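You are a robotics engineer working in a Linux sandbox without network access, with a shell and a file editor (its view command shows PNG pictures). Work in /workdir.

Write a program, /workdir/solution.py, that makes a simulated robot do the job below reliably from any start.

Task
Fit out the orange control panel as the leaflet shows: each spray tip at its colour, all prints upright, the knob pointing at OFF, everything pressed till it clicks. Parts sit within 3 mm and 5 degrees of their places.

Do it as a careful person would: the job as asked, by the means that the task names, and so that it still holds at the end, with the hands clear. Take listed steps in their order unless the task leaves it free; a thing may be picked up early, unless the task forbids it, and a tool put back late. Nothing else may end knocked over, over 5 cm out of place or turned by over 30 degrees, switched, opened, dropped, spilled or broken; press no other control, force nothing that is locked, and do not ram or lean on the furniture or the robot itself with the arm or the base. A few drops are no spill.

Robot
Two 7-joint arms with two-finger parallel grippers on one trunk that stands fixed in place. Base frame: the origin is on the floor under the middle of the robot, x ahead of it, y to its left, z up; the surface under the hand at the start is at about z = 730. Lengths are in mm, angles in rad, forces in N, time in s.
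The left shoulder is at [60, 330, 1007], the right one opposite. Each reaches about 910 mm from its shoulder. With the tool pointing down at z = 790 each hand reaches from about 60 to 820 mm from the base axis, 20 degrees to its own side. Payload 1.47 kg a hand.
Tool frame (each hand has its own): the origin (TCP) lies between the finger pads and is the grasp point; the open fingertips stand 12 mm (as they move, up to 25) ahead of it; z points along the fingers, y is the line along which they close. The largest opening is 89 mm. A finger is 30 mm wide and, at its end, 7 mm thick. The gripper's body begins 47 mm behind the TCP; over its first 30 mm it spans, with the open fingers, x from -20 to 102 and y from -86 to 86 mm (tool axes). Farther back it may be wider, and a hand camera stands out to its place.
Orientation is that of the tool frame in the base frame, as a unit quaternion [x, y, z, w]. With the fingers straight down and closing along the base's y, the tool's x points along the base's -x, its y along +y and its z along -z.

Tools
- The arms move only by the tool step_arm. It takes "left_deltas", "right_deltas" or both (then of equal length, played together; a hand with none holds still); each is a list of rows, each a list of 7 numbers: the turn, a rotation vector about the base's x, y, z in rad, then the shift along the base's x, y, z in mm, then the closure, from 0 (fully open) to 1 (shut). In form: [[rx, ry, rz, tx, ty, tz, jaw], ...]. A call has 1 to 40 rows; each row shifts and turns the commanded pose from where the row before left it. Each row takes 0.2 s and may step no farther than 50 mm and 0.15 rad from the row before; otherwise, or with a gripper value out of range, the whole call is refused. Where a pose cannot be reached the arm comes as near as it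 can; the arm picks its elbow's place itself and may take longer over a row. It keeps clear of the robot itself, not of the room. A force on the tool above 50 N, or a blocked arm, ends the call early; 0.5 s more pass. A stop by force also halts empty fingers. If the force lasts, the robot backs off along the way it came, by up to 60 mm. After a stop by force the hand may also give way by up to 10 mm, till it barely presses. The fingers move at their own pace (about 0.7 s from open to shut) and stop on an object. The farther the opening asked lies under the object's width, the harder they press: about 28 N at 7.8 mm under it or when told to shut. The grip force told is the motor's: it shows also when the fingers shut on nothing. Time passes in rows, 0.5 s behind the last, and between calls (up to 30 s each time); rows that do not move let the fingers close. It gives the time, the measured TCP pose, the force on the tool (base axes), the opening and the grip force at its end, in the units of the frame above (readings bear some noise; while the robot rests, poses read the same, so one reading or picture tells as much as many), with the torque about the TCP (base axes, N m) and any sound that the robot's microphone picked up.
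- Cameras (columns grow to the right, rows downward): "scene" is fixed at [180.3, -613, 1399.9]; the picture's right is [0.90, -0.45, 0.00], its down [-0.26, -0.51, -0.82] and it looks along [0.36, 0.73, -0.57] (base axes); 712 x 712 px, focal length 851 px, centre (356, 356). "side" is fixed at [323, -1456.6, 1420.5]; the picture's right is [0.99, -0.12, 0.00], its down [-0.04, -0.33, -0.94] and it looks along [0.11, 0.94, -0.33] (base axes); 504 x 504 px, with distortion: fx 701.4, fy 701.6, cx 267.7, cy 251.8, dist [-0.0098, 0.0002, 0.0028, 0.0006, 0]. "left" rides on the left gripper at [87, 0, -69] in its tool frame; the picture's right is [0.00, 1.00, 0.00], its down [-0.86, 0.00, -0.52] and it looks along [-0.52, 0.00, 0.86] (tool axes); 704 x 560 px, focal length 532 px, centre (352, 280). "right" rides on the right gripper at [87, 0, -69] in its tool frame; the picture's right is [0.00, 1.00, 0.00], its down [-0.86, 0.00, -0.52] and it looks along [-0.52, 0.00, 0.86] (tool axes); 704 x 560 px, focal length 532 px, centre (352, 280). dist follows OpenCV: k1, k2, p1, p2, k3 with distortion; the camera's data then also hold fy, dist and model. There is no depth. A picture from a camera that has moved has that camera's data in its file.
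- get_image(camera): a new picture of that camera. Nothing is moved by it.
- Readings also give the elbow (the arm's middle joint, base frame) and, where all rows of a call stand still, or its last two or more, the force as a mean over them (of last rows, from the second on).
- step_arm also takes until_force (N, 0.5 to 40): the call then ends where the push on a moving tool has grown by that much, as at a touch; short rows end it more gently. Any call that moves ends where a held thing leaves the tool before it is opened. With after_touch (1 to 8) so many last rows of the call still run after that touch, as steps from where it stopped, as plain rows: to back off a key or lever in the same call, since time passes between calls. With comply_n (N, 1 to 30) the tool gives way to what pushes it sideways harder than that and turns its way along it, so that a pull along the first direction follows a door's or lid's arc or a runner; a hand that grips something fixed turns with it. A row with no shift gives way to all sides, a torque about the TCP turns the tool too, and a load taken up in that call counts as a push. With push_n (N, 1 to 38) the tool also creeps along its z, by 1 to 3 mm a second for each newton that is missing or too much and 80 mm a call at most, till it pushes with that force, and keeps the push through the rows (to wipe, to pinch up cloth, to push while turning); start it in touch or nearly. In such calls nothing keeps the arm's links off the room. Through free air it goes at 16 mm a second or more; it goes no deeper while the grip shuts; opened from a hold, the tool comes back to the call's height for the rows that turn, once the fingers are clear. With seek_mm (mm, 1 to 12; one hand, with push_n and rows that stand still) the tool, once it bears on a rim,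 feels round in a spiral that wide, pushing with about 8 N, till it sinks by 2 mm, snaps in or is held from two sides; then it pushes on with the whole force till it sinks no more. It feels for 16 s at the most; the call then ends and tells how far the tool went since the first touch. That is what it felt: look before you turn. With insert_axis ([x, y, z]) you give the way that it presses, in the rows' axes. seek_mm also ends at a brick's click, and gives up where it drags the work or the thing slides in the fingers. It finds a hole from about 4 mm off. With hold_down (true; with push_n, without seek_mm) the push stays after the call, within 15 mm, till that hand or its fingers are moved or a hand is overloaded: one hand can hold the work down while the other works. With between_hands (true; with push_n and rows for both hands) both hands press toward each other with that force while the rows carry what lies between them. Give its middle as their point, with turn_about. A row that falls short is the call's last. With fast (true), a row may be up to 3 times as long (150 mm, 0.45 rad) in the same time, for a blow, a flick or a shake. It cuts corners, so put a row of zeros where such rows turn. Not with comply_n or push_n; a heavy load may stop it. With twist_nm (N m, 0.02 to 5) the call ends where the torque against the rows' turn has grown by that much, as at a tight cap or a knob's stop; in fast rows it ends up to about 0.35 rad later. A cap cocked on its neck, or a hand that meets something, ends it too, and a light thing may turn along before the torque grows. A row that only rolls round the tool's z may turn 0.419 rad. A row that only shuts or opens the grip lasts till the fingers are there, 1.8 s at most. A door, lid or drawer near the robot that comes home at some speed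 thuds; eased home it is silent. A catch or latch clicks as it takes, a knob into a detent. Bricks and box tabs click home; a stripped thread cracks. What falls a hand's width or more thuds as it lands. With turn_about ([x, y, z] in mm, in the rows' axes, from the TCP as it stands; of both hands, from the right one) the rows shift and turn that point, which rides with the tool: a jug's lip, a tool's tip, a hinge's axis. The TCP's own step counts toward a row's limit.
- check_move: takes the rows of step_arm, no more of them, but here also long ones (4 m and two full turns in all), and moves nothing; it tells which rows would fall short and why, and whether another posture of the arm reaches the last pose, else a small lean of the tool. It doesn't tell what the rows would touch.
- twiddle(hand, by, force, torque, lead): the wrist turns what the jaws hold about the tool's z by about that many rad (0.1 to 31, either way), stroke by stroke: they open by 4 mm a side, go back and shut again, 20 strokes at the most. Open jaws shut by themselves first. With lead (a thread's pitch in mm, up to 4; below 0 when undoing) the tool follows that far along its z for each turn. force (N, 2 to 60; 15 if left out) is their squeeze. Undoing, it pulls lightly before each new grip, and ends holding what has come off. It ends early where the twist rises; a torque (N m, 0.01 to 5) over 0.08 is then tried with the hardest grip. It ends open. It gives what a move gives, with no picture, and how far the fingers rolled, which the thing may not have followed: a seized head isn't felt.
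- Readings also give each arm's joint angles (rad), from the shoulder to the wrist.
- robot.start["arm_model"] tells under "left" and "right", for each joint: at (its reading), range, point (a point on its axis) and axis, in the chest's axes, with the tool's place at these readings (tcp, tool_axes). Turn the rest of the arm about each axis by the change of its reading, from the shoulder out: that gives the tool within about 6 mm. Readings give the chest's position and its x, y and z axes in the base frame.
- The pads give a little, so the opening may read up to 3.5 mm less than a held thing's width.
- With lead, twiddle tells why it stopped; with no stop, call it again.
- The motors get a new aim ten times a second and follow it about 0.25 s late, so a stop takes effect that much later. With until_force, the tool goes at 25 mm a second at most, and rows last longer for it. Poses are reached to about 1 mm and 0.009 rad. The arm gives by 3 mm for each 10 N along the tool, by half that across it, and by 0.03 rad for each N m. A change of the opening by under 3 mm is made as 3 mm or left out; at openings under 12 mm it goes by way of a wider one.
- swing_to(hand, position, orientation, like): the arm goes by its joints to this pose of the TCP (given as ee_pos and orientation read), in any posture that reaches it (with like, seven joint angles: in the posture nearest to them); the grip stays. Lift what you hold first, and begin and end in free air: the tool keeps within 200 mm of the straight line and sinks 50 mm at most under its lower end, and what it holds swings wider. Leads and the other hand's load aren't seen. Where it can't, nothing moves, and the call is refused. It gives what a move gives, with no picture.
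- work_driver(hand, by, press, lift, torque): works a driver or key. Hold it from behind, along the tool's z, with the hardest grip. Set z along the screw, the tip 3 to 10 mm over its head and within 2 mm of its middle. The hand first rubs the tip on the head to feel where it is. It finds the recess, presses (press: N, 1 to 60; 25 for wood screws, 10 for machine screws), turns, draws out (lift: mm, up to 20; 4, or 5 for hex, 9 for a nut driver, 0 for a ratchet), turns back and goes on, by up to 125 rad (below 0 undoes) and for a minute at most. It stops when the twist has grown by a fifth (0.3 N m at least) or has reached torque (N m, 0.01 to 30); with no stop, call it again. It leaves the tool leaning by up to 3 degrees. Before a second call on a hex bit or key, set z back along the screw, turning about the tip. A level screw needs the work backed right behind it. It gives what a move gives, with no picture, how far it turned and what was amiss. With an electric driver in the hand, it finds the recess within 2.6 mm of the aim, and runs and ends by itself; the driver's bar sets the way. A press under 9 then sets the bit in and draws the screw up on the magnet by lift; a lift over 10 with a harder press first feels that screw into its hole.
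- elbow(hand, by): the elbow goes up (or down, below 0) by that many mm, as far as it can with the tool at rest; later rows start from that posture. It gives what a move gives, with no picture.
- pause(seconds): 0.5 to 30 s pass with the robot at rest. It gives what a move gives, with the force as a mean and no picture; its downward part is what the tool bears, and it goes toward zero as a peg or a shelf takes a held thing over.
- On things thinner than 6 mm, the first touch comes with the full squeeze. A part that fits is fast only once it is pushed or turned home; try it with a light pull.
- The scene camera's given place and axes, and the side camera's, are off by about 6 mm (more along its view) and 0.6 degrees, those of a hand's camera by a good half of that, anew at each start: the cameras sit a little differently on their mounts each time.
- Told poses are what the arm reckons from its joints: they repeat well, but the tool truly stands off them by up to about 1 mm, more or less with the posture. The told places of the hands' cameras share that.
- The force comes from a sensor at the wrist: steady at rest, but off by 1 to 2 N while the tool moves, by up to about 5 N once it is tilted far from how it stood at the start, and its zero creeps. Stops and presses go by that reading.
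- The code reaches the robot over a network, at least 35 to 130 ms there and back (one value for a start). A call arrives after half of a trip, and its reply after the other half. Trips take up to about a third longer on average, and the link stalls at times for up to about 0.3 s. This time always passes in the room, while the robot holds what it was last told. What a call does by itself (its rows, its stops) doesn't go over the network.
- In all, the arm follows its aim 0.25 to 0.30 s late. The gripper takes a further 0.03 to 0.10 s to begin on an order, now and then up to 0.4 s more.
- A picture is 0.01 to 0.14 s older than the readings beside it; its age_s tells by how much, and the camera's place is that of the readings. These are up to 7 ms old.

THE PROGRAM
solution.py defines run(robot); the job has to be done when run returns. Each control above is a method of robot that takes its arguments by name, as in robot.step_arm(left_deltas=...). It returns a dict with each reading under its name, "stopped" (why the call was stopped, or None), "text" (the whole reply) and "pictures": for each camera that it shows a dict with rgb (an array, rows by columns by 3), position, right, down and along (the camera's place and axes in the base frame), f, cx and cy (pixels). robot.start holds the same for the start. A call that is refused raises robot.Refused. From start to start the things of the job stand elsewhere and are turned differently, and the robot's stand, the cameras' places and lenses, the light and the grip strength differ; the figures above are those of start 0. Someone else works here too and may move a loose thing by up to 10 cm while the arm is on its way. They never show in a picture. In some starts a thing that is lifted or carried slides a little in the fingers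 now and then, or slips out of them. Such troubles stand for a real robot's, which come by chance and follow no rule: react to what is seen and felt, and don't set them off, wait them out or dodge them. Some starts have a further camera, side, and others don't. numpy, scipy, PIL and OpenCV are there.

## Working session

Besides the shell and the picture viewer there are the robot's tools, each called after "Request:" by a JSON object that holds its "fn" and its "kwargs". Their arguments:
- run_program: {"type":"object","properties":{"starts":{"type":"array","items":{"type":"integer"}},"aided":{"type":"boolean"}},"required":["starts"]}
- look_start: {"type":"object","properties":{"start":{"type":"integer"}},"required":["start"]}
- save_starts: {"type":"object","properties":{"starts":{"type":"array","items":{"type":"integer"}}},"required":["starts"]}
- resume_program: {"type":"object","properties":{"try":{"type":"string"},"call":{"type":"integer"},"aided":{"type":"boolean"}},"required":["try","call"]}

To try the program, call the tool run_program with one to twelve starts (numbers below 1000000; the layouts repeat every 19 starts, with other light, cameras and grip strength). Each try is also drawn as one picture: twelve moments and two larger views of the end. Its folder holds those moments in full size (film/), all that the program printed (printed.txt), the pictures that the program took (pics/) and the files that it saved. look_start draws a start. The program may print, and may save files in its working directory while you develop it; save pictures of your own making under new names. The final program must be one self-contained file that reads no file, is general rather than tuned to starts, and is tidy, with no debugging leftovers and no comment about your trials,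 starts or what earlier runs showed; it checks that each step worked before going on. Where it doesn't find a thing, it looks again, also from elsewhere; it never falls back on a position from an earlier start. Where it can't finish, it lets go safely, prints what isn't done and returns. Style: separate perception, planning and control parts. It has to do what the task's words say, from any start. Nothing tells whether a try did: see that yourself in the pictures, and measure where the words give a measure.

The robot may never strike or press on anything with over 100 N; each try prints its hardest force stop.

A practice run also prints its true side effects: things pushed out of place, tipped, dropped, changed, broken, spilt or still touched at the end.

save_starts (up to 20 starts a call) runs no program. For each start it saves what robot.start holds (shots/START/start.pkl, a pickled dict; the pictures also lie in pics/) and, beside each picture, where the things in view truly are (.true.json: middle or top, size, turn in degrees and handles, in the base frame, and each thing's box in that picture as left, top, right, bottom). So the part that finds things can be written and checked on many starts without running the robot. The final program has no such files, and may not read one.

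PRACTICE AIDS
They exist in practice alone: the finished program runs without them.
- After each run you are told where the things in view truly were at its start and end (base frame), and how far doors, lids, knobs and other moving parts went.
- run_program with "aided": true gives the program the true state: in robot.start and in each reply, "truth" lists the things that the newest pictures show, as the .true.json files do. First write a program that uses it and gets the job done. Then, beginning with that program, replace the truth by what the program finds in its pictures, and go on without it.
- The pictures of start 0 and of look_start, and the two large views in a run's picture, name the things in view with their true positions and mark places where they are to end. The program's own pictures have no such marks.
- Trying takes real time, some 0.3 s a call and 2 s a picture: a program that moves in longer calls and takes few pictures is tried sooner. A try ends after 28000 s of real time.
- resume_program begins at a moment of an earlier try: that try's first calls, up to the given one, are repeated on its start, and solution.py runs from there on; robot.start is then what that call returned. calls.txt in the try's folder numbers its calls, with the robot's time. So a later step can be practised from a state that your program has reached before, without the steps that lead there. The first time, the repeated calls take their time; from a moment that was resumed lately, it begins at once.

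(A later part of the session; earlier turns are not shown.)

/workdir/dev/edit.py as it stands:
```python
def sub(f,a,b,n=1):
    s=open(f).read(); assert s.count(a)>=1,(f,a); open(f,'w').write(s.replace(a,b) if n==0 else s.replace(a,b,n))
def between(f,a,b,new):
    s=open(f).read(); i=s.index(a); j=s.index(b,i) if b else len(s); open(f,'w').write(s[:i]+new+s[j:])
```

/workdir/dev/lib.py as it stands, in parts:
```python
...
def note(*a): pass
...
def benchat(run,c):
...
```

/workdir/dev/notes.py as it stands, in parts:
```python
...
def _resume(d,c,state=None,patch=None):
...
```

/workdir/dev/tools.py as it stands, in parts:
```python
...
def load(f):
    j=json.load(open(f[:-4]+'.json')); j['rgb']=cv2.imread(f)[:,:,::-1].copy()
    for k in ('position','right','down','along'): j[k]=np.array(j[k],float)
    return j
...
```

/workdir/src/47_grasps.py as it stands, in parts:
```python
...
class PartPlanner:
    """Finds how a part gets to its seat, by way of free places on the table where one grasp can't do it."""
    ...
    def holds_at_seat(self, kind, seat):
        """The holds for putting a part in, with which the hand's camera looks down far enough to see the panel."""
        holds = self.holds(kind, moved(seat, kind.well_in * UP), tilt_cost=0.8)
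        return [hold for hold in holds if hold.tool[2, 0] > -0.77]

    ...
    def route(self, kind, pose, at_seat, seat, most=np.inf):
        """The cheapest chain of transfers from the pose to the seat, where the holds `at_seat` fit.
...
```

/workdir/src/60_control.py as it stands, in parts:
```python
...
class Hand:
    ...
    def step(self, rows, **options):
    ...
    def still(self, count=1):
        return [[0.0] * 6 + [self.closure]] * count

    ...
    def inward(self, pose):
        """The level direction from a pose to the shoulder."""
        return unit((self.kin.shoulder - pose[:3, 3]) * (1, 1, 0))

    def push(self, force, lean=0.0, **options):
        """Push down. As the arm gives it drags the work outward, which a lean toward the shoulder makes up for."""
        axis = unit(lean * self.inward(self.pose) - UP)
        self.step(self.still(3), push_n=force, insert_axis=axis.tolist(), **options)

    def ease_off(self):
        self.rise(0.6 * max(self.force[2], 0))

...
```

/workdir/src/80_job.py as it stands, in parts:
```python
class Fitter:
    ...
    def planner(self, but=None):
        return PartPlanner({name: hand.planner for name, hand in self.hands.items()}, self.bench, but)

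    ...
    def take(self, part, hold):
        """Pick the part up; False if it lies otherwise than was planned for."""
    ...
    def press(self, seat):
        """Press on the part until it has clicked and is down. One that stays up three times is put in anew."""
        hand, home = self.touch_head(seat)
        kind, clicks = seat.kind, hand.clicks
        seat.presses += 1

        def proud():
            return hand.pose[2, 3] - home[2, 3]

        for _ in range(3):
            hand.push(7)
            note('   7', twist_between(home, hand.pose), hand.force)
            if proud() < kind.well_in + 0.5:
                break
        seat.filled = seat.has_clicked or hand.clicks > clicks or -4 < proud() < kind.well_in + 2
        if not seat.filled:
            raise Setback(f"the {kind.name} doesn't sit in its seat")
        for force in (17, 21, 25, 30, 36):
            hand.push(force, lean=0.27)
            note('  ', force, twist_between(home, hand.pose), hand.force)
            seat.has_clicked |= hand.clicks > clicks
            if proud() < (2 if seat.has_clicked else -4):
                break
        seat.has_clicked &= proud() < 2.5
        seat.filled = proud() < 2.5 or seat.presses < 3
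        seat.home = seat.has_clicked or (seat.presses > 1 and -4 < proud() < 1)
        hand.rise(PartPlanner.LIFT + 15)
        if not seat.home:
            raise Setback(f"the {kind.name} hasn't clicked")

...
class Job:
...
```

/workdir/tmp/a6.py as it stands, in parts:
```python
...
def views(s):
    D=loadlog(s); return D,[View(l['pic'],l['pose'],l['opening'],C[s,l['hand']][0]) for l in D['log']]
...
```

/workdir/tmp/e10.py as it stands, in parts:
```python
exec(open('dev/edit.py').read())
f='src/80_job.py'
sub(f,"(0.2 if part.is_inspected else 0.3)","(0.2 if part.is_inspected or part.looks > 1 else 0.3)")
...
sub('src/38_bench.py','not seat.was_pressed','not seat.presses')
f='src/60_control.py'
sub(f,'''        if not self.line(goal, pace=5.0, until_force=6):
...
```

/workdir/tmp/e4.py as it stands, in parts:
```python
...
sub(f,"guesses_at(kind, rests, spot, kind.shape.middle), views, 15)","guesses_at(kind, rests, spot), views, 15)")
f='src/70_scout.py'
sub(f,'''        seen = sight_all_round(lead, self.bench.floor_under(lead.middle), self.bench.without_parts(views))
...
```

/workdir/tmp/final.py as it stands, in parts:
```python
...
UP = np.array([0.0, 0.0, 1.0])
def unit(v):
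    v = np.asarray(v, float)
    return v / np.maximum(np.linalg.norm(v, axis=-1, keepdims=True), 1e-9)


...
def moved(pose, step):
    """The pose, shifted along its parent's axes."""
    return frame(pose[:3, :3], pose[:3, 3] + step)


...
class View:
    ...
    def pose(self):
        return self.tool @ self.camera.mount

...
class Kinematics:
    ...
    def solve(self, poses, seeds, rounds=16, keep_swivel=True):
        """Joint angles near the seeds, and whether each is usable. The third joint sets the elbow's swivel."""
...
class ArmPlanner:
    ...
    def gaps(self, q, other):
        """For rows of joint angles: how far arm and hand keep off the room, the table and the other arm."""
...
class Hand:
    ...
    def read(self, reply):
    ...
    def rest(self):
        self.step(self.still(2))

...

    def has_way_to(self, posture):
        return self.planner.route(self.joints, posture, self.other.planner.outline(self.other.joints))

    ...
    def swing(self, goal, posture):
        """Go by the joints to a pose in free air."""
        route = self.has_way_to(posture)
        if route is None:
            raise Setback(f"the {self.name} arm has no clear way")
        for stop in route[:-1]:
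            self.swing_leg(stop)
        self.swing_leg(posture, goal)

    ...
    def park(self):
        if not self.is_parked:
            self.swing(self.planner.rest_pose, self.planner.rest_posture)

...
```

```bash
cd /workdir && for d in runs/032_*; do echo $d $(grep -c 'HEARD.*snap' $d/notes.txt) $(grep -c 'HEARD.*pop' $d/notes.txt); done; grep -B12 -A22 "hasn't clicked" runs/032_start56/notes.txt | grep -v -E 'in hand|stock' | cut -c1-170; echo; grep -B10 -A14 "hasn't clicked" runs/032_start62/notes.txt | grep -v -E 'in hand|stock|slab|rack' | cut -c1-170
```

```text
runs/032_start56 16 1
runs/032_start57 15 0
runs/032_start58 15 0
runs/032_start59 15 0
runs/032_start60 15 0
runs/032_start61 15 0
runs/032_start62 15 0
runs/032_start63 15 0
runs/032_start64 15 0
runs/032_start65 15 0
runs/032_start66 15 0
runs/032_start67 15 0
1046 lean black tip 0.01
1052 panel 0.70 [-1.3 0.2 0.1|0.0 -0.0 -0.4]
1054 top [0.8 0.2 5.8|-0.3 0.2 -0.1] [0.5 -2.9 -0.4]
1055    7 [1.2 0.6 5.8|-0.2 -0.1 -0.1] [0.1 -3.8 3.8]
1056    17 [1.5 0.7 5.5|0.3 -0.8 0.0] [-1.4 -4.4 11.9]
1057    21 [1.4 0.8 5.3|0.5 -1.2 -0.1] [-1.0 -4.4 18.2]
1058 HEARD pop
1058    25 [1.8 0.9 4.7|0.6 -1.5 0.0] [-0.5 -3.9 22.8]
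1059    30 [1.7 0.8 4.6|0.9 -1.8 -0.1] [-2.0 -4.5 28.4]
1060 HEARD snap
1060 STOPPED stopped in row 3 (right hand): the arm was blocked (hand on something outside); the commanded pose is now the measured one
1060    36 [2.2 1.2 4.3|1.0 -2.2 -0.1] [-2.8 -5.3 34.2]
1061 SETBACK Setback("the black tip hasn't clicked") 
1107 slab 0.65 [654.0 120.9 764.1] -74.65
1107 rack 0.42 [585.2 -85.0 745.3] -179.89
1127 panel 0.69 [0.0 -0.0 0.3|0.0 -0.0 -0.0]
1132 top [0.5 0.0 4.6|-0.2 0.0 0.2] [0.2 -0.2 -0.5]
1133    7 [1.8 -0.7 4.4|-0.4 -0.4 0.1] [-1.1 0.1 4.4]
1134    17 [1.8 -0.7 4.2|-0.6 -0.8 0.2] [-1.6 0.2 12.2]
1135    21 [1.9 -0.9 4.0|-0.7 -1.1 0.3] [-1.8 0.5 18.8]
1136 HEARD snap
1136 STOPPED stopped in row 3 (left hand): the force on the tool passed its limit at 50 N (the readings are from after the stop); the commanded pose is now the measured o
1136    25 [0.5 0.0 -0.6|-0.5 -0.8 0.3] [-0.7 0.1 21.4]
1138 PEAK 363312 353.83

872 lean yellow tip 0.15
878 panel 0.65 [1.3 -0.3 0.2|-0.1 -0.1 0.3]
885 top [0.3 -0.2 4.8|0.2 -0.0 0.0] [-1.1 -0.2 0.3]
886    7 [1.4 -0.2 4.9|0.1 -0.3 0.0] [-1.8 -0.2 4.5]
887    17 [1.3 -0.3 4.6|-0.1 -0.8 0.1] [-1.3 0.1 12.1]
888    21 [2.0 -0.3 4.3|-0.1 -1.2 0.0] [-2.1 0.2 18.4]
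889    25 [1.8 -0.4 3.9|-0.1 -1.5 0.1] [-1.4 0.3 23.1]
890    30 [1.0 -0.4 3.3|-0.2 -1.8 0.1] [-2.0 0.5 27.9]
891 STOPPED stopped in row 3 (left hand): the arm was blocked (hand on something outside); the commanded pose is now the measured one
891    36 [1.9 -0.7 1.4|-0.2 -1.8 0.1] [-3.7 0.6 33.9]
892 SETBACK Setback("the yellow tip hasn't clicked") 
950 panel 0.59 [-0.9 -0.6 1.1|-0.1 0.0 -0.2]
957 top [-0.4 -0.1 1.8|0.0 0.1 0.0] [-1.2 -0.3 0.0]
958    7 [0.7 -0.3 1.7|-0.0 -0.2 -0.0] [-2.8 0.0 4.5]
959 HEARD snap
959    17 [-0.7 -1.2 0.1|-0.2 -0.7 0.0] [-4.2 0.0 13.3]
960 == green tip [773.9 -110.5 740.8] up90 [('right', 'E0_33', (2.0)), ('left', -35, (2.2))]
965 seen 0.50 [-1.8 -0.5 -0.0|-0.1 -0.0 2.5]
968 seen 0.67 [-0.1 0.0 0.1|-0.1 -0.0 0.0]
977 grip 33.10 33.00 25.40 [0.1 0.3 -0.1] [0.1 0.0 -0.1|0.0 -0.3 0.1]
982 down [-0.2 -0.1 0.1|-0.0 -0.1 -0.2] True
984 == green tip [424.7 54.9 741.0] up90 [('left', -35, (2.2))]
--
1026 lean green tip 0.25
1032 panel 0.64 [-0.4 0.4 -0.2|0.0 -0.0 -0.0]
1035 top [0.1 -0.3 5.4|-0.1 0.1 0.0] [-0.8 -0.6 0.0]
1036    7 [1.5 -0.7 5.2|-0.1 -0.4 0.0] [-1.6 -0.2 4.4]
1037    17 [1.5 -0.8 5.0|-0.2 -1.0 0.1] [-2.6 0.2 12.0]
1038    21 [1.5 -0.8 4.8|-0.3 -1.4 0.1] [-2.3 0.2 18.1]
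1039    25 [1.5 -0.6 4.4|-0.6 -1.8 0.1] [-2.2 0.1 23.0]
1040    30 [1.3 -0.6 4.3|-0.6 -2.2 0.2] [-3.8 0.5 28.3]
1041 STOPPED stopped in row 3 (left hand): the arm was blocked (hand on something outside); the commanded pose is now the measured one
1041    36 [1.9 -0.6 4.6|-0.7 -2.4 0.2] [-5.5 0.8 34.7]
1042 SETBACK Setback("the green tip hasn't clicked") 
1103 panel 0.55 [-1.0 -0.6 0.1|-0.0 0.0 -0.1]
1107 top [-0.3 -0.2 6.5|0.1 -0.2 -0.1] [-1.4 0.1 0.7]
1108    7 [0.7 -0.5 6.4|0.2 -0.2 0.0] [-2.2 -0.0 4.5]
1109    17 [0.8 -0.7 6.1|0.0 -0.8 -0.1] [-3.9 -0.2 12.7]
1110    21 [0.6 -0.7 5.8|-0.1 -1.1 -0.1] [-3.8 -0.4 19.1]
1111    25 [0.4 -0.8 5.2|-0.1 -1.3 -0.2] [-4.3 -0.5 23.6]
1112 HEARD snap
1112    30 [-2.0 -1.5 0.5|-0.1 -1.3 -0.2] [-5.3 -0.4 26.8]
1113 STOPPED stopped in row 3 (left hand): the held thing left the tool; the commanded pose is now the measured one
1118 PEAK 303992 225.19
```

```bash
cd /workdir && grep -B4 -A4 "no clear way" runs/032_start64/notes.txt | grep -v -E 'in hand' | cut -c1-200; echo; grep -B8 -A6 "met something" runs/032_start67/notes.txt | cut -c1-200; echo;  grep -B8 -A6 "isn't where" runs/032_start61/notes.txt | cut -c1-200
```

```text
947 == white tip [394.6 54.6 741.0] up90 [('right', -35, (2.2))]
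953 seen 0.67 [4.7 5.8 -0.0|-0.1 -0.1 2.0]
956 seen 0.65 [-0.0 -0.0 0.1|0.0 0.0 0.0]
961 grip 22.00 21.90 26.60 [0.9 0.6 -0.3] [0.3 0.2 -0.1|0.2 0.3 0.0]
963 SETBACK Setback('the right arm has no clear way') 
963 SETBACK Setback('the right arm has no clear way') 
963 SETBACK Setback('the right arm has no clear way') 
963 SETBACK Setback('the right arm has no clear way') 
971 down [-0.6 -0.0 1.1|-0.2 0.0 -0.0] True
1022 slab 0.63 [628.8 240.7 764.1] -87.52
1022 rack 0.58 [584.8 15.5 745.5] -179.78

967 HEARD snap
967    17 [-0.2 -0.7 -0.9|-0.2 -0.7 0.2] [-0.9 -0.2 9.6]
968 == black tip [684.2 -157.2 741.2] up90 [('right', -90, (2.1)), ('right', -35, (2.2))]
973 seen 0.43 [-0.2 0.6 -0.1|0.0 -0.1 0.1]
974 == black tip [683.9 -156.6 741.1] up90 [('right', 'E0_33', (2.3)), ('right', -35, (2.2))]
978 seen 0.44 [-0.2 0.1 -1.3|-0.6 2.9 -0.1]
981 seen 0.50 [-0.0 0.4 0.0|-0.0 -0.0 -0.8]
989 met [1.6 -0.2 2.0|0.1 0.0 0.1] [0.8 0.0 0.2]
989 SETBACK Setback('the right hand met something on its way down') 
1039 slab 0.59 [598.0 134.9 763.6] -84.38
1039 rack 0.54 [584.5 -84.8 745.4] 0.01
1069 inspect black tip 0.47 [684.8 -156.7 740.8] 4 0.44 [684.8 -156.7 741.3] up90
1069 stock [('black tip', 0.44, [685.0, -157.0, 741.0])] []
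1069 == black tip [684.3 -156.8 741.3] up90 [('right', 'E0_33', (2.2)), ('right', -35, (2.2))]
1073 seen 0.52 [-0.1 0.7 0.0|0.0 -0.0 -0.7]

534 SETBACK Setback('the indicator slipped out of the fingers') 
578 slab 0.69 [673.2 165.9 764.2] -89.97
578 rack 0.53 [634.7 -35.0 745.7] -179.93
610 inspect indicator 0.47 [585.7 188.6 741.1] 5 0.55 [586.1 188.6 741.2] up75
610 stock [('black tip', 0.59, [635.0, -34.0, 751.0]), ('green tip', 0.59, [772.0, 122.0, 741.0]), ('knob', 0.57, [438.0, 54.0, 740.0]), ('red tip', 0.56, [679.0, -35.0, 750.0]), ('yellow tip', 0.52, 
610 == indicator [586.4 187.2 740.8] up75 [('left', 'E15_29', (3.4)), ('right', -35, (2.0)), ('left', 0, (1.2))]
614 seen 0.36 [-0.0 -0.0 0.0|0.2 -0.2 0.9]
617 seen 0.18 [0.1 -0.2 0.1|0.0 0.0 -0.1]
617 SETBACK Setback("the indicator isn't where it was") 
667 slab 0.72 [673.7 165.8 764.2] -89.84
667 rack 0.53 [634.9 -34.8 745.6] -179.87
700 inspect indicator 0.53 [586.0 188.2 741.2] 5 0.54 [586.2 188.7 741.3] up75
700 stock [('black tip', 0.59, [635.0, -34.0, 751.0]), ('green tip', 0.59, [772.0, 122.0, 741.0]), ('knob', 0.57, [438.0, 54.0, 740.0]), ('red tip', 0.56, [679.0, -35.0, 750.0]), ('yellow tip', 0.52, 
700 == indicator [586.5 187.4 741.0] up75 [('left', 'E15_29', (3.5)), ('right', -35, (2.0)), ('left', 0, (1.2))]
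705 seen 0.58 [0.4 -0.4 0.0|0.1 0.0 -0.1]
```

```bash
cd /workdir && cat > tmp/jam.py <<'E'
import sys,glob,re,pickle,numpy as np,collections
class KN_: pass
rows=[]
for d in sorted(sum((glob.glob('/workdir/runs/%s_*'%r) for r in sys.argv[1:]),[])):
    try: L=open(d+'/notes.txt').read().split('\n'); f=open(d+'/views.pkl','rb')
    except: continue
    recs={}
    while True:
        try: r=pickle.load(f); recs[r[0]]=r
        except Exception: break
    kind=None
    for i,l in enumerate(L):
        if ' == ' in l: kind=l.split(' == ')[1].split(' [')[0].split()[-1]
        if re.match(r'\d+ top ',l):
            c=int(l.split()[0]); r=recs[max(x for x in recs if x<=c)]; hand,T,op=r[1:4]
            sh=np.array([60,330 if hand=='left' else -330,0]); inw=(sh-T[:3,3])*[1,1,0]; R=np.linalg.norm(inw); inw/=R
            seq=[]; snap=None
            for x in L[i+1:]:
                m=re.match(r'\d+ +(\d+) \[(\S+) (\S+) (\S+)\|(\S+) (\S+) (\S+)\] \[(\S+) (\S+) (\S+)\]',x)
                if m: seq.append([float(v) for v in m.groups()])
                elif 'HEARD' in x or 'STOPPED' in x: continue
                else: break
            top=np.array([float(v) for v in re.match(r'\d+ top \[(\S+) (\S+) (\S+)\|',l).groups()])
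            s7=[s for s in seq if s[0]==7][-1]
            pitch=np.degrees(np.arctan2(T[2,0],-T[2,2]))
            rows.append((kind,seq[-1][0],round(pitch),round(op),abs(T[:3,1]@inw),T[:3,2]@-inw,R,np.array(s7[1:3])@-inw[:2],np.array(s7[1:3])@[inw[1],-inw[0]],top[2],d[-11:],c))
tips=[r for r in rows if r[0]=='tip']
g=collections.defaultdict(list)
for r in tips: g[r[2],r[3]>3].append(r[1])
for k,v in sorted(g.items()): print(k,len(v),dict(sorted(collections.Counter(v).items())))
for r in tips:
    if r[1]>=25: print(*('%.2f'%x if isinstance(x,float) else x for x in r))
for lo,hi in ((0,550),(550,620),(620,680),(680,720),(720,760),(760,900)):
    print(lo,hi,dict(sorted(collections.Counter(r[1] for r in tips if lo<=r[6]<hi).items())))
for lo,hi in ((0,.2),(.2,.5),(.5,.8),(.8,1.01)):
    for op in (0,1): print('slide',lo,op,dict(sorted(collections.Counter(r[1] for r in tips if lo<=r[4]<hi and (r[3]>3)==op).items())))
pickle.dump(rows,open('tmp/jam.pkl','wb'))
E
python3 tmp/jam.py 028 029 030 032
```

```text
(-24, True) 1 {30.0: 1}
(-12, True) 1 {17.0: 1}
(-1, False) 3 {17.0: 3}
(0, False) 180 {7.0: 1, 17.0: 152, 21.0: 24, 25.0: 3}
(12, True) 22 {17.0: 4, 21.0: 13, 25.0: 3, 30.0: 1, 36.0: 1}
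(24, True) 12 {17.0: 3, 21.0: 2, 25.0: 4, 36.0: 3}
tip 25.00 12 9 0.16 0.20 702.68 0.63 0.11 6.60 028_start22 967
tip 25.00 24 9 0.66 0.30 743.30 1.29 -1.56 5.70 029_start34 965
tip 25.00 24 9 0.50 0.35 751.95 1.06 -0.36 6.60 029_start37 1125
tip 25.00 0 0 1.00 0.01 615.34 0.94 -0.34 5.80 029_start40 806
tip 25.00 12 9 0.33 0.20 717.65 0.93 -0.16 6.00 029_start43 678
tip 25.00 24 10 0.62 0.32 753.24 0.80 -0.13 6.20 029_start43 787
tip 30.00 12 9 0.48 0.18 726.77 1.47 0.31 6.20 029_start43 846
tip 36.00 24 9 0.03 0.40 742.94 1.46 -0.27 5.70 030_start53 1273
tip 36.00 24 9 0.03 0.41 757.73 1.34 -0.05 5.80 032_start56 1054
tip 25.00 12 8 0.09 0.20 733.98 1.93 0.11 4.60 032_start56 1132
tip 25.00 0 0 0.97 0.00 616.89 1.57 0.67 6.00 032_start58 900
tip 25.00 0 0 1.00 0.00 644.15 0.99 0.25 6.30 032_start59 1158
tip 25.00 24 10 0.16 0.40 762.34 1.33 -0.15 6.00 032_start62 824
tip 36.00 12 9 0.04 0.21 735.00 1.41 0.11 4.80 032_start62 885
tip 36.00 24 9 0.03 0.40 742.42 1.64 -0.25 5.40 032_start62 1035
tip 30.00 -24 9 0.23 0.40 742.50 0.81 -0.28 6.50 032_start62 1107
0 550 {}
550 620 {17.0: 36, 21.0: 10, 25.0: 2}
620 680 {17.0: 103, 21.0: 13, 25.0: 1}
680 720 {7.0: 1, 17.0: 19, 21.0: 7, 25.0: 2}
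720 760 {17.0: 3, 21.0: 7, 25.0: 4, 30.0: 2, 36.0: 4}
760 900 {17.0: 2, 21.0: 2, 25.0: 1}
slide 0 0 {17.0: 2}
slide 0 1 {17.0: 5, 21.0: 12, 25.0: 3, 36.0: 4}
slide 0.2 0 {7.0: 1, 17.0: 14}
slide 0.2 1 {17.0: 1, 25.0: 2, 30.0: 2}
slide 0.5 0 {17.0: 84, 21.0: 5}
slide 0.5 1 {17.0: 1, 21.0: 2, 25.0: 2}
slide 0.8 0 {17.0: 55, 21.0: 19, 25.0: 3}
slide 0.8 1 {17.0: 1, 21.0: 1}
```

```bash
cd /workdir && cat > tmp/ed.py <<'E'
exec(open('dev/edit.py').read())
between('src/60_control.py','    def push(self','    def ease_off','''    def push(self, force, lean=0.0, over=None, **options):
        """Push down. As the arm gives it drags the work outward, which a lean toward the shoulder makes up for.

        With `over`, the tool first goes back over that point.
        """
        axis = unit(lean * self.inward(self.pose) - UP)
        back = np.zeros(2) if over is None else (over[:2] - self.pose[:2, 3]).clip(-2, 2)
        rows = [[0.0, 0.0, 0.0, *back.tolist(), 0.0, self.closure], *self.still(2)]
        self.step(rows, push_n=force, insert_axis=axis.tolist(), **options)

''')
sub('src/80_job.py','''        kind, clicks = seat.kind, hand.clicks
''','''        kind, clicks, spot = seat.kind, hand.clicks, hand.pose[:3, 3]
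''')
sub('src/80_job.py','hand.push(force, lean=0.27)','hand.push(force, lean=0.27, over=spot)')
E
cp -r src tmp/src_032; python3 tmp/ed.py
cat > dev/exp.py <<'E'
def _p(job):
    b=job.bench
    s=[s for s in b.seats if s.kind.name=='green tip'][0]; s.filled=True
    b.loose=[p for p in b.loose if p.kind is not s.kind]
    try: job.fitter.press(s)
    except Setback as e: note('SB',str(e))
    job.MOST_MOVES=0
_resume('032_start62',1028,state=984,patch=_p)
Job.finish=lambda s: None
E
sh build.sh dev/exp.py; grep -E '^10(2[4-9]|3[0-3]) ' runs/032_start62/calls.txt; ls runs/032_start62/state*
```

```text
1024 1713.2 s step_arm
1025 1714.3 s step_arm
1026 1714.5 s get_image
1027 1716.0 s step_arm
1028 1717.6 s step_arm
1029 1719.3 s step_arm
1030 1722.9 s swing_to
1031 1724.0 s step_arm
1032 1724.1 s get_image
1033 1728.7 s step_arm
runs/032_start62/state132.pkl
runs/032_start62/state185.pkl
runs/032_start62/state231.pkl
runs/032_start62/state287.pkl
runs/032_start62/state343.pkl
runs/032_start62/state402.pkl
runs/032_start62/state407.pkl
runs/032_start62/state457.pkl
runs/032_start62/state462.pkl
runs/032_start62/state517.pkl
runs/032_start62/state544.pkl
runs/032_start62/state601.pkl
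runs/032_start62/state662.pkl
runs/032_start62/state714.pkl
runs/032_start62/state72.pkl
runs/032_start62/state766.pkl
runs/032_start62/state829.pkl
runs/032_start62/state960.pkl
runs/032_start62/state984.pkl
```

Request:
{"fn": "resume_program", "kwargs": {"try": "032_start62", "call": 1028}}

```text
start 62: the program ran to its end; ended at 1744 s after 14 calls; force stops 0; side effects: none; picture: runs/033_start62/film.png
truly, at the start (base frame, mm): control panel middle [728.0, 113.0, 753.0], turned -87.0 degrees; grommet middle [747.0, 337.0, 737.0], turned 72.0 degrees; red spray tip middle [679.0, -85.0, 750.0], turned -90.0 degrees; grommet middle [486.0, 374.0, 737.0], turned -165.0 degrees; yellow spray tip middle [379.0, -83.0, 741.0], turned 167.0 degrees; grommet middle [782.0, 384.0, 737.0], turned 178.0 degrees; green spray tip middle [772.0, -110.0, 741.0], turned 113.0 degrees; grommet middle [644.0, 392.0, 737.0], turned 25.0 degrees; white spray tip middle [588.0, -49.0, 741.0], turned -81.0 degrees; grommet middle [477.0, 131.0, 737.0], turned 72.0 degrees; black spray tip middle [635.0, -85.0, 750.0], turned -90.0 degrees; pressure gauge middle [595.0, 302.0, 743.0], turned 116.0 degrees; hour meter middle [578.0, 30.0, 742.0], turned 36.0 degrees; blue indicator middle [433.0, 329.0, 741.0], turned 77.0 degrees; rocker unit middle [471.0, -28.0, 744.0], turned 14.0 degrees; soap knob middle [587.0, 218.0, 739.0], turned 146.0 degrees
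truly, at the end (base frame, mm): control panel middle [728.0, 120.0, 753.0], turned -90.0 degrees; grommet middle [768.0, 172.0, 765.0], turned -49.0 degrees; red spray tip middle [768.0, 224.0, 772.0], turned -105.0 degrees; grommet middle [768.0, 120.0, 765.0], turned 61.0 degrees; yellow spray tip middle [768.0, 172.0, 772.0], turned -163.0 degrees; grommet middle [768.0, 16.0, 765.0], turned 99.0 degrees; green spray tip middle [768.0, 120.0, 772.0], turned 151.0 degrees; grommet middle [768.0, 68.0, 765.0], turned -135.0 degrees; white spray tip middle [768.0, 68.0, 772.0], turned 180.0 degrees; grommet middle [768.0, 224.0, 765.0], turned 32.0 degrees; black spray tip middle [768.0, 16.0, 772.0], turned -91.0 degrees; pressure gauge middle [694.0, 222.0, 762.0], turned -90.0 degrees; hour meter middle [694.0, 156.0, 761.0], turned -90.0 degrees; blue indicator middle [694.0, 104.0, 766.0], turned 76.0 degrees; rocker unit middle [694.0, 62.0, 763.0], turned -90.0 degrees; soap knob middle [694.0, 10.0, 774.0], turned -89.0 degrees
```

```bash
cd /workdir && cat $(ls -d runs/* | tail -1)/notes.txt | cut -c1-170
```

```text
1032 panel 0.64 [0.2 0.8 0.2|0.0 -0.1 0.1]
1039 top [0.0 -0.6 5.5|-0.2 -0.2 -0.2] [-0.6 -0.5 0.2]
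1040    7 [1.1 -0.9 5.3|-0.3 -0.7 -0.1] [-1.0 -0.4 4.0]
1041 HEARD snap
1041    17 [-0.5 -0.6 -0.0|-0.4 -0.9 -0.1] [-0.6 -0.6 10.2]
1042 PEAK 152088 1.51
```

```bash
cd /workdir && sed -i 's/lean=0.27, over=spot)/lean=0.27)/' solution.py && grep -c 'over=spot' solution.py
```

```text
0
```

Request:
{"fn": "resume_program", "kwargs": {"try": "032_start62", "call": 1028}}

```text
start 62: the program ran to its end; ended at 1745 s after 14 calls; force stops 0; side effects: none; picture: runs/034_start62/film.png
truly, at the start (base frame, mm): control panel middle [728.0, 113.0, 753.0], turned -87.0 degrees; grommet middle [747.0, 337.0, 737.0], turned 72.0 degrees; red spray tip middle [679.0, -85.0, 750.0], turned -90.0 degrees; grommet middle [486.0, 374.0, 737.0], turned -165.0 degrees; yellow spray tip middle [379.0, -83.0, 741.0], turned 167.0 degrees; grommet middle [782.0, 384.0, 737.0], turned 178.0 degrees; green spray tip middle [772.0, -110.0, 741.0], turned 113.0 degrees; grommet middle [644.0, 392.0, 737.0], turned 25.0 degrees; white spray tip middle [588.0, -49.0, 741.0], turned -81.0 degrees; grommet middle [477.0, 131.0, 737.0], turned 72.0 degrees; black spray tip middle [635.0, -85.0, 750.0], turned -90.0 degrees; pressure gauge middle [595.0, 302.0, 743.0], turned 116.0 degrees; hour meter middle [578.0, 30.0, 742.0], turned 36.0 degrees; blue indicator middle [433.0, 329.0, 741.0], turned 77.0 degrees; rocker unit middle [471.0, -28.0, 744.0], turned 14.0 degrees; soap knob middle [587.0, 218.0, 739.0], turned 146.0 degrees
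truly, at the end (base frame, mm): control panel middle [729.0, 120.0, 753.0], turned -90.0 degrees; grommet middle [769.0, 172.0, 765.0], turned -49.0 degrees; red spray tip middle [769.0, 224.0, 772.0], turned -105.0 degrees; grommet middle [769.0, 120.0, 765.0], turned 61.0 degrees; yellow spray tip middle [769.0, 172.0, 772.0], turned -164.0 degrees; grommet middle [769.0, 16.0, 765.0], turned 99.0 degrees; green spray tip middle [769.0, 120.0, 777.0], turned 151.0 degrees; grommet middle [769.0, 68.0, 765.0], turned -135.0 degrees; white spray tip middle [769.0, 68.0, 772.0], turned 180.0 degrees; grommet middle [769.0, 224.0, 765.0], turned 32.0 degrees; black spray tip middle [769.0, 16.0, 772.0], turned -91.0 degrees; pressure gauge middle [695.0, 222.0, 762.0], turned -90.0 degrees; hour meter middle [695.0, 156.0, 761.0], turned -90.0 degrees; blue indicator middle [695.0, 104.0, 766.0], turned 76.0 degrees; rocker unit middle [695.0, 62.0, 763.0], turned -90.0 degrees; soap knob middle [695.0, 10.0, 774.0], turned -89.0 degrees
```

```bash
cd /workdir && cat $(ls -d runs/* | tail -1)/notes.txt | cut -c1-170; sed -n '/^    def route(self, start/,$p' src/45_room.py | head -3;  grep -A14 "^963 SETBACK" runs/032_start64/notes.txt | tail -12 | cut -c1-200
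```

```text
1032 panel 0.64 [0.2 0.7 0.2|0.0 -0.0 -0.1]
1035 top [0.1 0.2 5.7|-0.3 0.3 0.1] [-0.7 -0.7 0.6]
1036    7 [1.5 -0.0 5.4|-0.4 -0.2 0.1] [-1.4 -0.4 4.0]
1037    17 [1.7 -0.2 5.1|-0.5 -0.8 0.1] [-2.1 0.1 11.7]
1038    21 [1.8 -0.3 4.8|-0.7 -1.3 0.1] [-2.3 0.3 18.0]
1039 HEARD pop
1039    25 [2.1 -0.3 4.4|-0.9 -1.6 0.1] [-1.2 -0.2 22.5]
1040    30 [1.9 -0.3 4.3|-0.9 -2.0 0.1] [-2.5 0.0 27.9]
1041 HEARD snap
1041 STOPPED stopped in row 3 (left hand): the arm was blocked (hand on something outside); the commanded pose is now the measured one
1041    36 [2.5 -0.3 4.7|-0.8 -2.2 0.2] [-3.8 0.6 34.1]
1042 SB the green tip hasn't clicked
1042 PEAK 152560 1.27
    def route(self, start, end, other):
        """Postures to swing through from start to end, or None. `other` is the other arm as (centres, radii)."""
        wanted = np.minimum(self.WANTED_GAPS, self.gaps(np.array([start, end]), other).min(0) - 4)
1022 slab 0.63 [628.8 240.7 764.1] -87.52
1022 rack 0.58 [584.8 15.5 745.5] -179.78
1054 inspect white tip 0.67 [395.2 55.4 746.5] 5 0.53 [394.6 54.2 746.8] up0
1054 stock [('white tip', 0.53, [395.0, 54.0, 747.0])] []
1054 == white tip [394.6 54.2 747.4] up0 [('left', 0, (1.1))]
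1058 seen 0.60 [-0.0 0.5 0.0|-0.1 -0.1 0.0]
1061 seen 0.27 [0.2 -0.3 0.1|-0.2 -0.2 0.0]
1070 grip 21.50 21.90 26.70 [-0.8 -0.5 -0.3] [-0.2 0.2 -0.9|-0.1 0.1 0.1]
1075 in hand 0.53 [-0.7 0.2 0.3|-0.1 -0.7 -0.0] 21.50
1075 panel 0.63 [0.6 0.2 0.6|0.0 0.1 -0.0]
1078 in hand 0.60 [-0.1 0.0 0.0|-0.1 -0.2 0.0] 21.50
1078 panel 0.61 [0.3 0.1 0.0|0.1 0.0 -0.1]
```

```bash
cd /workdir && cat > tmp/h2.py <<'E'
exec(open('dev/lib.py').read())
b,arms=benchat('032_start64',947)
seat=[s for s in b.seats if s.kind.name=='white tip'][0]; part=[p for p in b.loose if p.kind is seat.kind][0]
pl=PartPlanner(arms,b,part); goal=b.panel@seat.local
r=pl.route(seat.kind,part.pose,pl.holds_at_seat(seat.kind,goal),goal)
t=r[0]; a=arms[t.take.hand]; print(t.take.hand,t.take.posture,t.leave.posture,'\n',t.take.tool,'\n',t.leave.tool, b.room)
other=a.parked_arm
for dx in ((0,0,0),(4.7,5.8,0)):
    hi=moved(t.take.tool,np.array(dx)+110*UP); q=a.kin.solve(hi[None],t.take.posture[None])[0][0]
    print(q,a.gaps(np.array([q,t.leave.posture]),other))
    print(a.route(q,t.leave.posture,other), a.route(q,a.rest_posture,other))
    print(a.gaps(np.linspace(q,t.leave.posture,13),other))
E
python3 tmp/h2.py; grep -E '^9(4[7-9]|[5-7][0-9]) ' runs/032_start64/calls.txt | tr '\n' ';'
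```

```text
right [ 1.24  0.57  0.    1.73 -0.83  1.46  2.4 ] [ 0.81  0.95  0.    0.98 -0.56  0.83 -2.08] 
 [[  0.41  -0.71   0.58 381.3 ]
 [ -0.41  -0.71  -0.58  67.86]
 [  0.82  -0.    -0.57 757.65]
 [  0.     0.     0.     1.  ]] 
 [[ -0.82  -0.04   0.57 654.21]
 [ -0.03   1.     0.03 190.12]
 [ -0.57   0.    -0.82 797.66]
 [  0.     0.     0.     1.  ]] Room(wall_y=np.float64(588.0), leaflets=[array([[  1.,   0.,   0., 778.],
       [  0.,   1.,   0., 326.],
       [  0.,   0.,   1., 730.],
       [  0.,   0.,   0.,   1.]]), array([[   1.,    0.,    0.,  782.],
       [   0.,    1.,    0., -274.],
       [   0.,    0.,    1.,  730.],
       [   0.,    0.,    0.,    1.]])])
[ 1.24  0.57  0.    1.73 -0.83  1.46  2.4 ] [[142.14 371.19 118.72  23.22  55.52]
 [222.25 176.83 159.76  55.65 122.04]]
None [array([ 0.62, -0.45,  0.15,  2.56, -0.48,  1.07,  2.28]), array([-0.24, -0.66,  0.  ,  2.38, -0.  ,  1.42,  1.6 ])]
[[142.14 371.19 118.72  23.22  55.52]
 [145.69 354.81 101.25   0.36  44.33]
 [149.88 341.8   89.08 -20.81  41.86]
 [154.72 332.59  82.48 -38.74  42.66]
 [160.2  323.59  81.1  -50.74  42.67]
 [166.31 296.73  84.17 -53.52  44.4 ]
 [173.02 271.9   88.1  -45.97  47.22]
 [180.32 250.98  94.21 -30.46  50.5 ]
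 [188.17 234.15 103.06 -10.18  60.39]
 [196.53 215.96 114.25  11.72  78.01]
 [205.37 202.25 127.72  23.7   98.13]
 [214.63 191.56 143.65  38.34 111.2 ]
 [222.25 176.83 159.76  55.65 122.04]]
[ 1.24  0.59  0.    1.7  -0.84  1.46  2.39] [[142.15 367.11 118.73  16.53  50.41]
 [222.25 176.83 159.76  55.65 122.04]]
None [array([ 0.62, -0.44,  0.15,  2.55, -0.48,  1.07,  2.28]), array([-0.24, -0.66,  0.  ,  2.38, -0.  ,  1.42,  1.6 ])]
[[142.15 367.11 118.73  16.53  50.41]
 [145.65 350.86 101.26  -5.59  41.39]
 [149.81 338.03  89.09 -25.93  40.69]
 [154.62 329.05  82.47 -42.83  41.92]
 [160.08 320.88  81.07 -53.48  42.9 ]
 [166.17 293.84  84.12 -54.74  45.17]
 [172.88 269.4   88.06 -45.99  47.92]
 [180.18 248.88  94.17 -29.89  51.21]
 [188.04 232.48 103.02  -9.44  61.08]
 [196.42 214.72 114.23  12.35  78.81]
 [205.29 201.43 127.72  23.72  98.78]
 [214.58 191.15 143.65  38.42 111.57]
 [222.25 176.83 159.76  55.65 122.04]]
947 1558.5 s step_arm;948 1560.2 s swing_to;949 1562.1 s swing_to;950 1564.1 s swing_to;951 1565.1 s step_arm;952 1565.3 s get_image;953 1569.0 s step_arm;954 1570.0 s step_arm;955 1570.2 s get_image;956 1571.7 s step_arm;957 1573.0 s step_arm;958 1574.7 s step_arm;959 1575.9 s step_arm;960 1576.9 s step_arm;961 1578.4 s step_arm;962 1579.9 s step_arm;963 1593.8 s swing_to;964 1595.1 s swing_to;965 1596.7 s swing_to;966 1598.0 s swing_to;967 1599.0 s step_arm;968 1599.2 s get_image;969 1604.0 s step_arm;970 1607.7 s step_arm;971 1608.9 s step_arm;972 1610.5 s step_arm;973 1612.0 s step_arm;974 1616.7 s swing_to;975 1617.8 s step_arm;976 1617.9 s get_image;977 1624.1 s swing_to;978 1625.2 s step_arm;979 1625.3 s get_image;
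```

```bash
cd /workdir && cat > tmp/ed.py <<'E'
exec(open('dev/edit.py').read())
C='src/60_control.py'
sub(C,'''        """Go by the joints to a pose in free air."""
        route = self.has_way_to(posture)
''','''        """Go by the joints to a pose in free air, if need be by way of the arm's rest."""
        route = self.has_way_to(posture)
        if route is None and posture is not self.planner.rest_posture:
            self.park()
            route = self.has_way_to(posture)
''')
sub(C,'has_way_to','way_to',0); sub('src/70_scout.py','has_way_to','way_to',0)
between(C,'    def push(self','    def ease_off','''    def push(self, force, over=None, **options):
        """Push down.

        As the arm gives, it drags the work outward and cocks it. With a point to stay `over`, the tool goes back
        there and leans its push toward the shoulder.
        """
        axis, rows = -UP, self.still(3)
        if over is not None:
            axis = unit(0.27 * self.inward(self.pose) - UP)
            rows[0] = [0.0, 0.0, 0.0, *(over - self.pose[:3, 3])[:2].clip(-2, 2).tolist(), 0.0, self.closure]
        self.step(rows, push_n=force, insert_axis=axis.tolist(), **options)

''')
sub('src/80_job.py','hand.push(force, lean=0.27, over=spot)','hand.push(force, over=spot)')
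E
python3 tmp/ed.py; python3 dev/final.py tmp/final.py; sh build.sh
```

```text
LOCAL read_labels {'row'}
UNUSED run
UNUSED __str__
2605 lines
```

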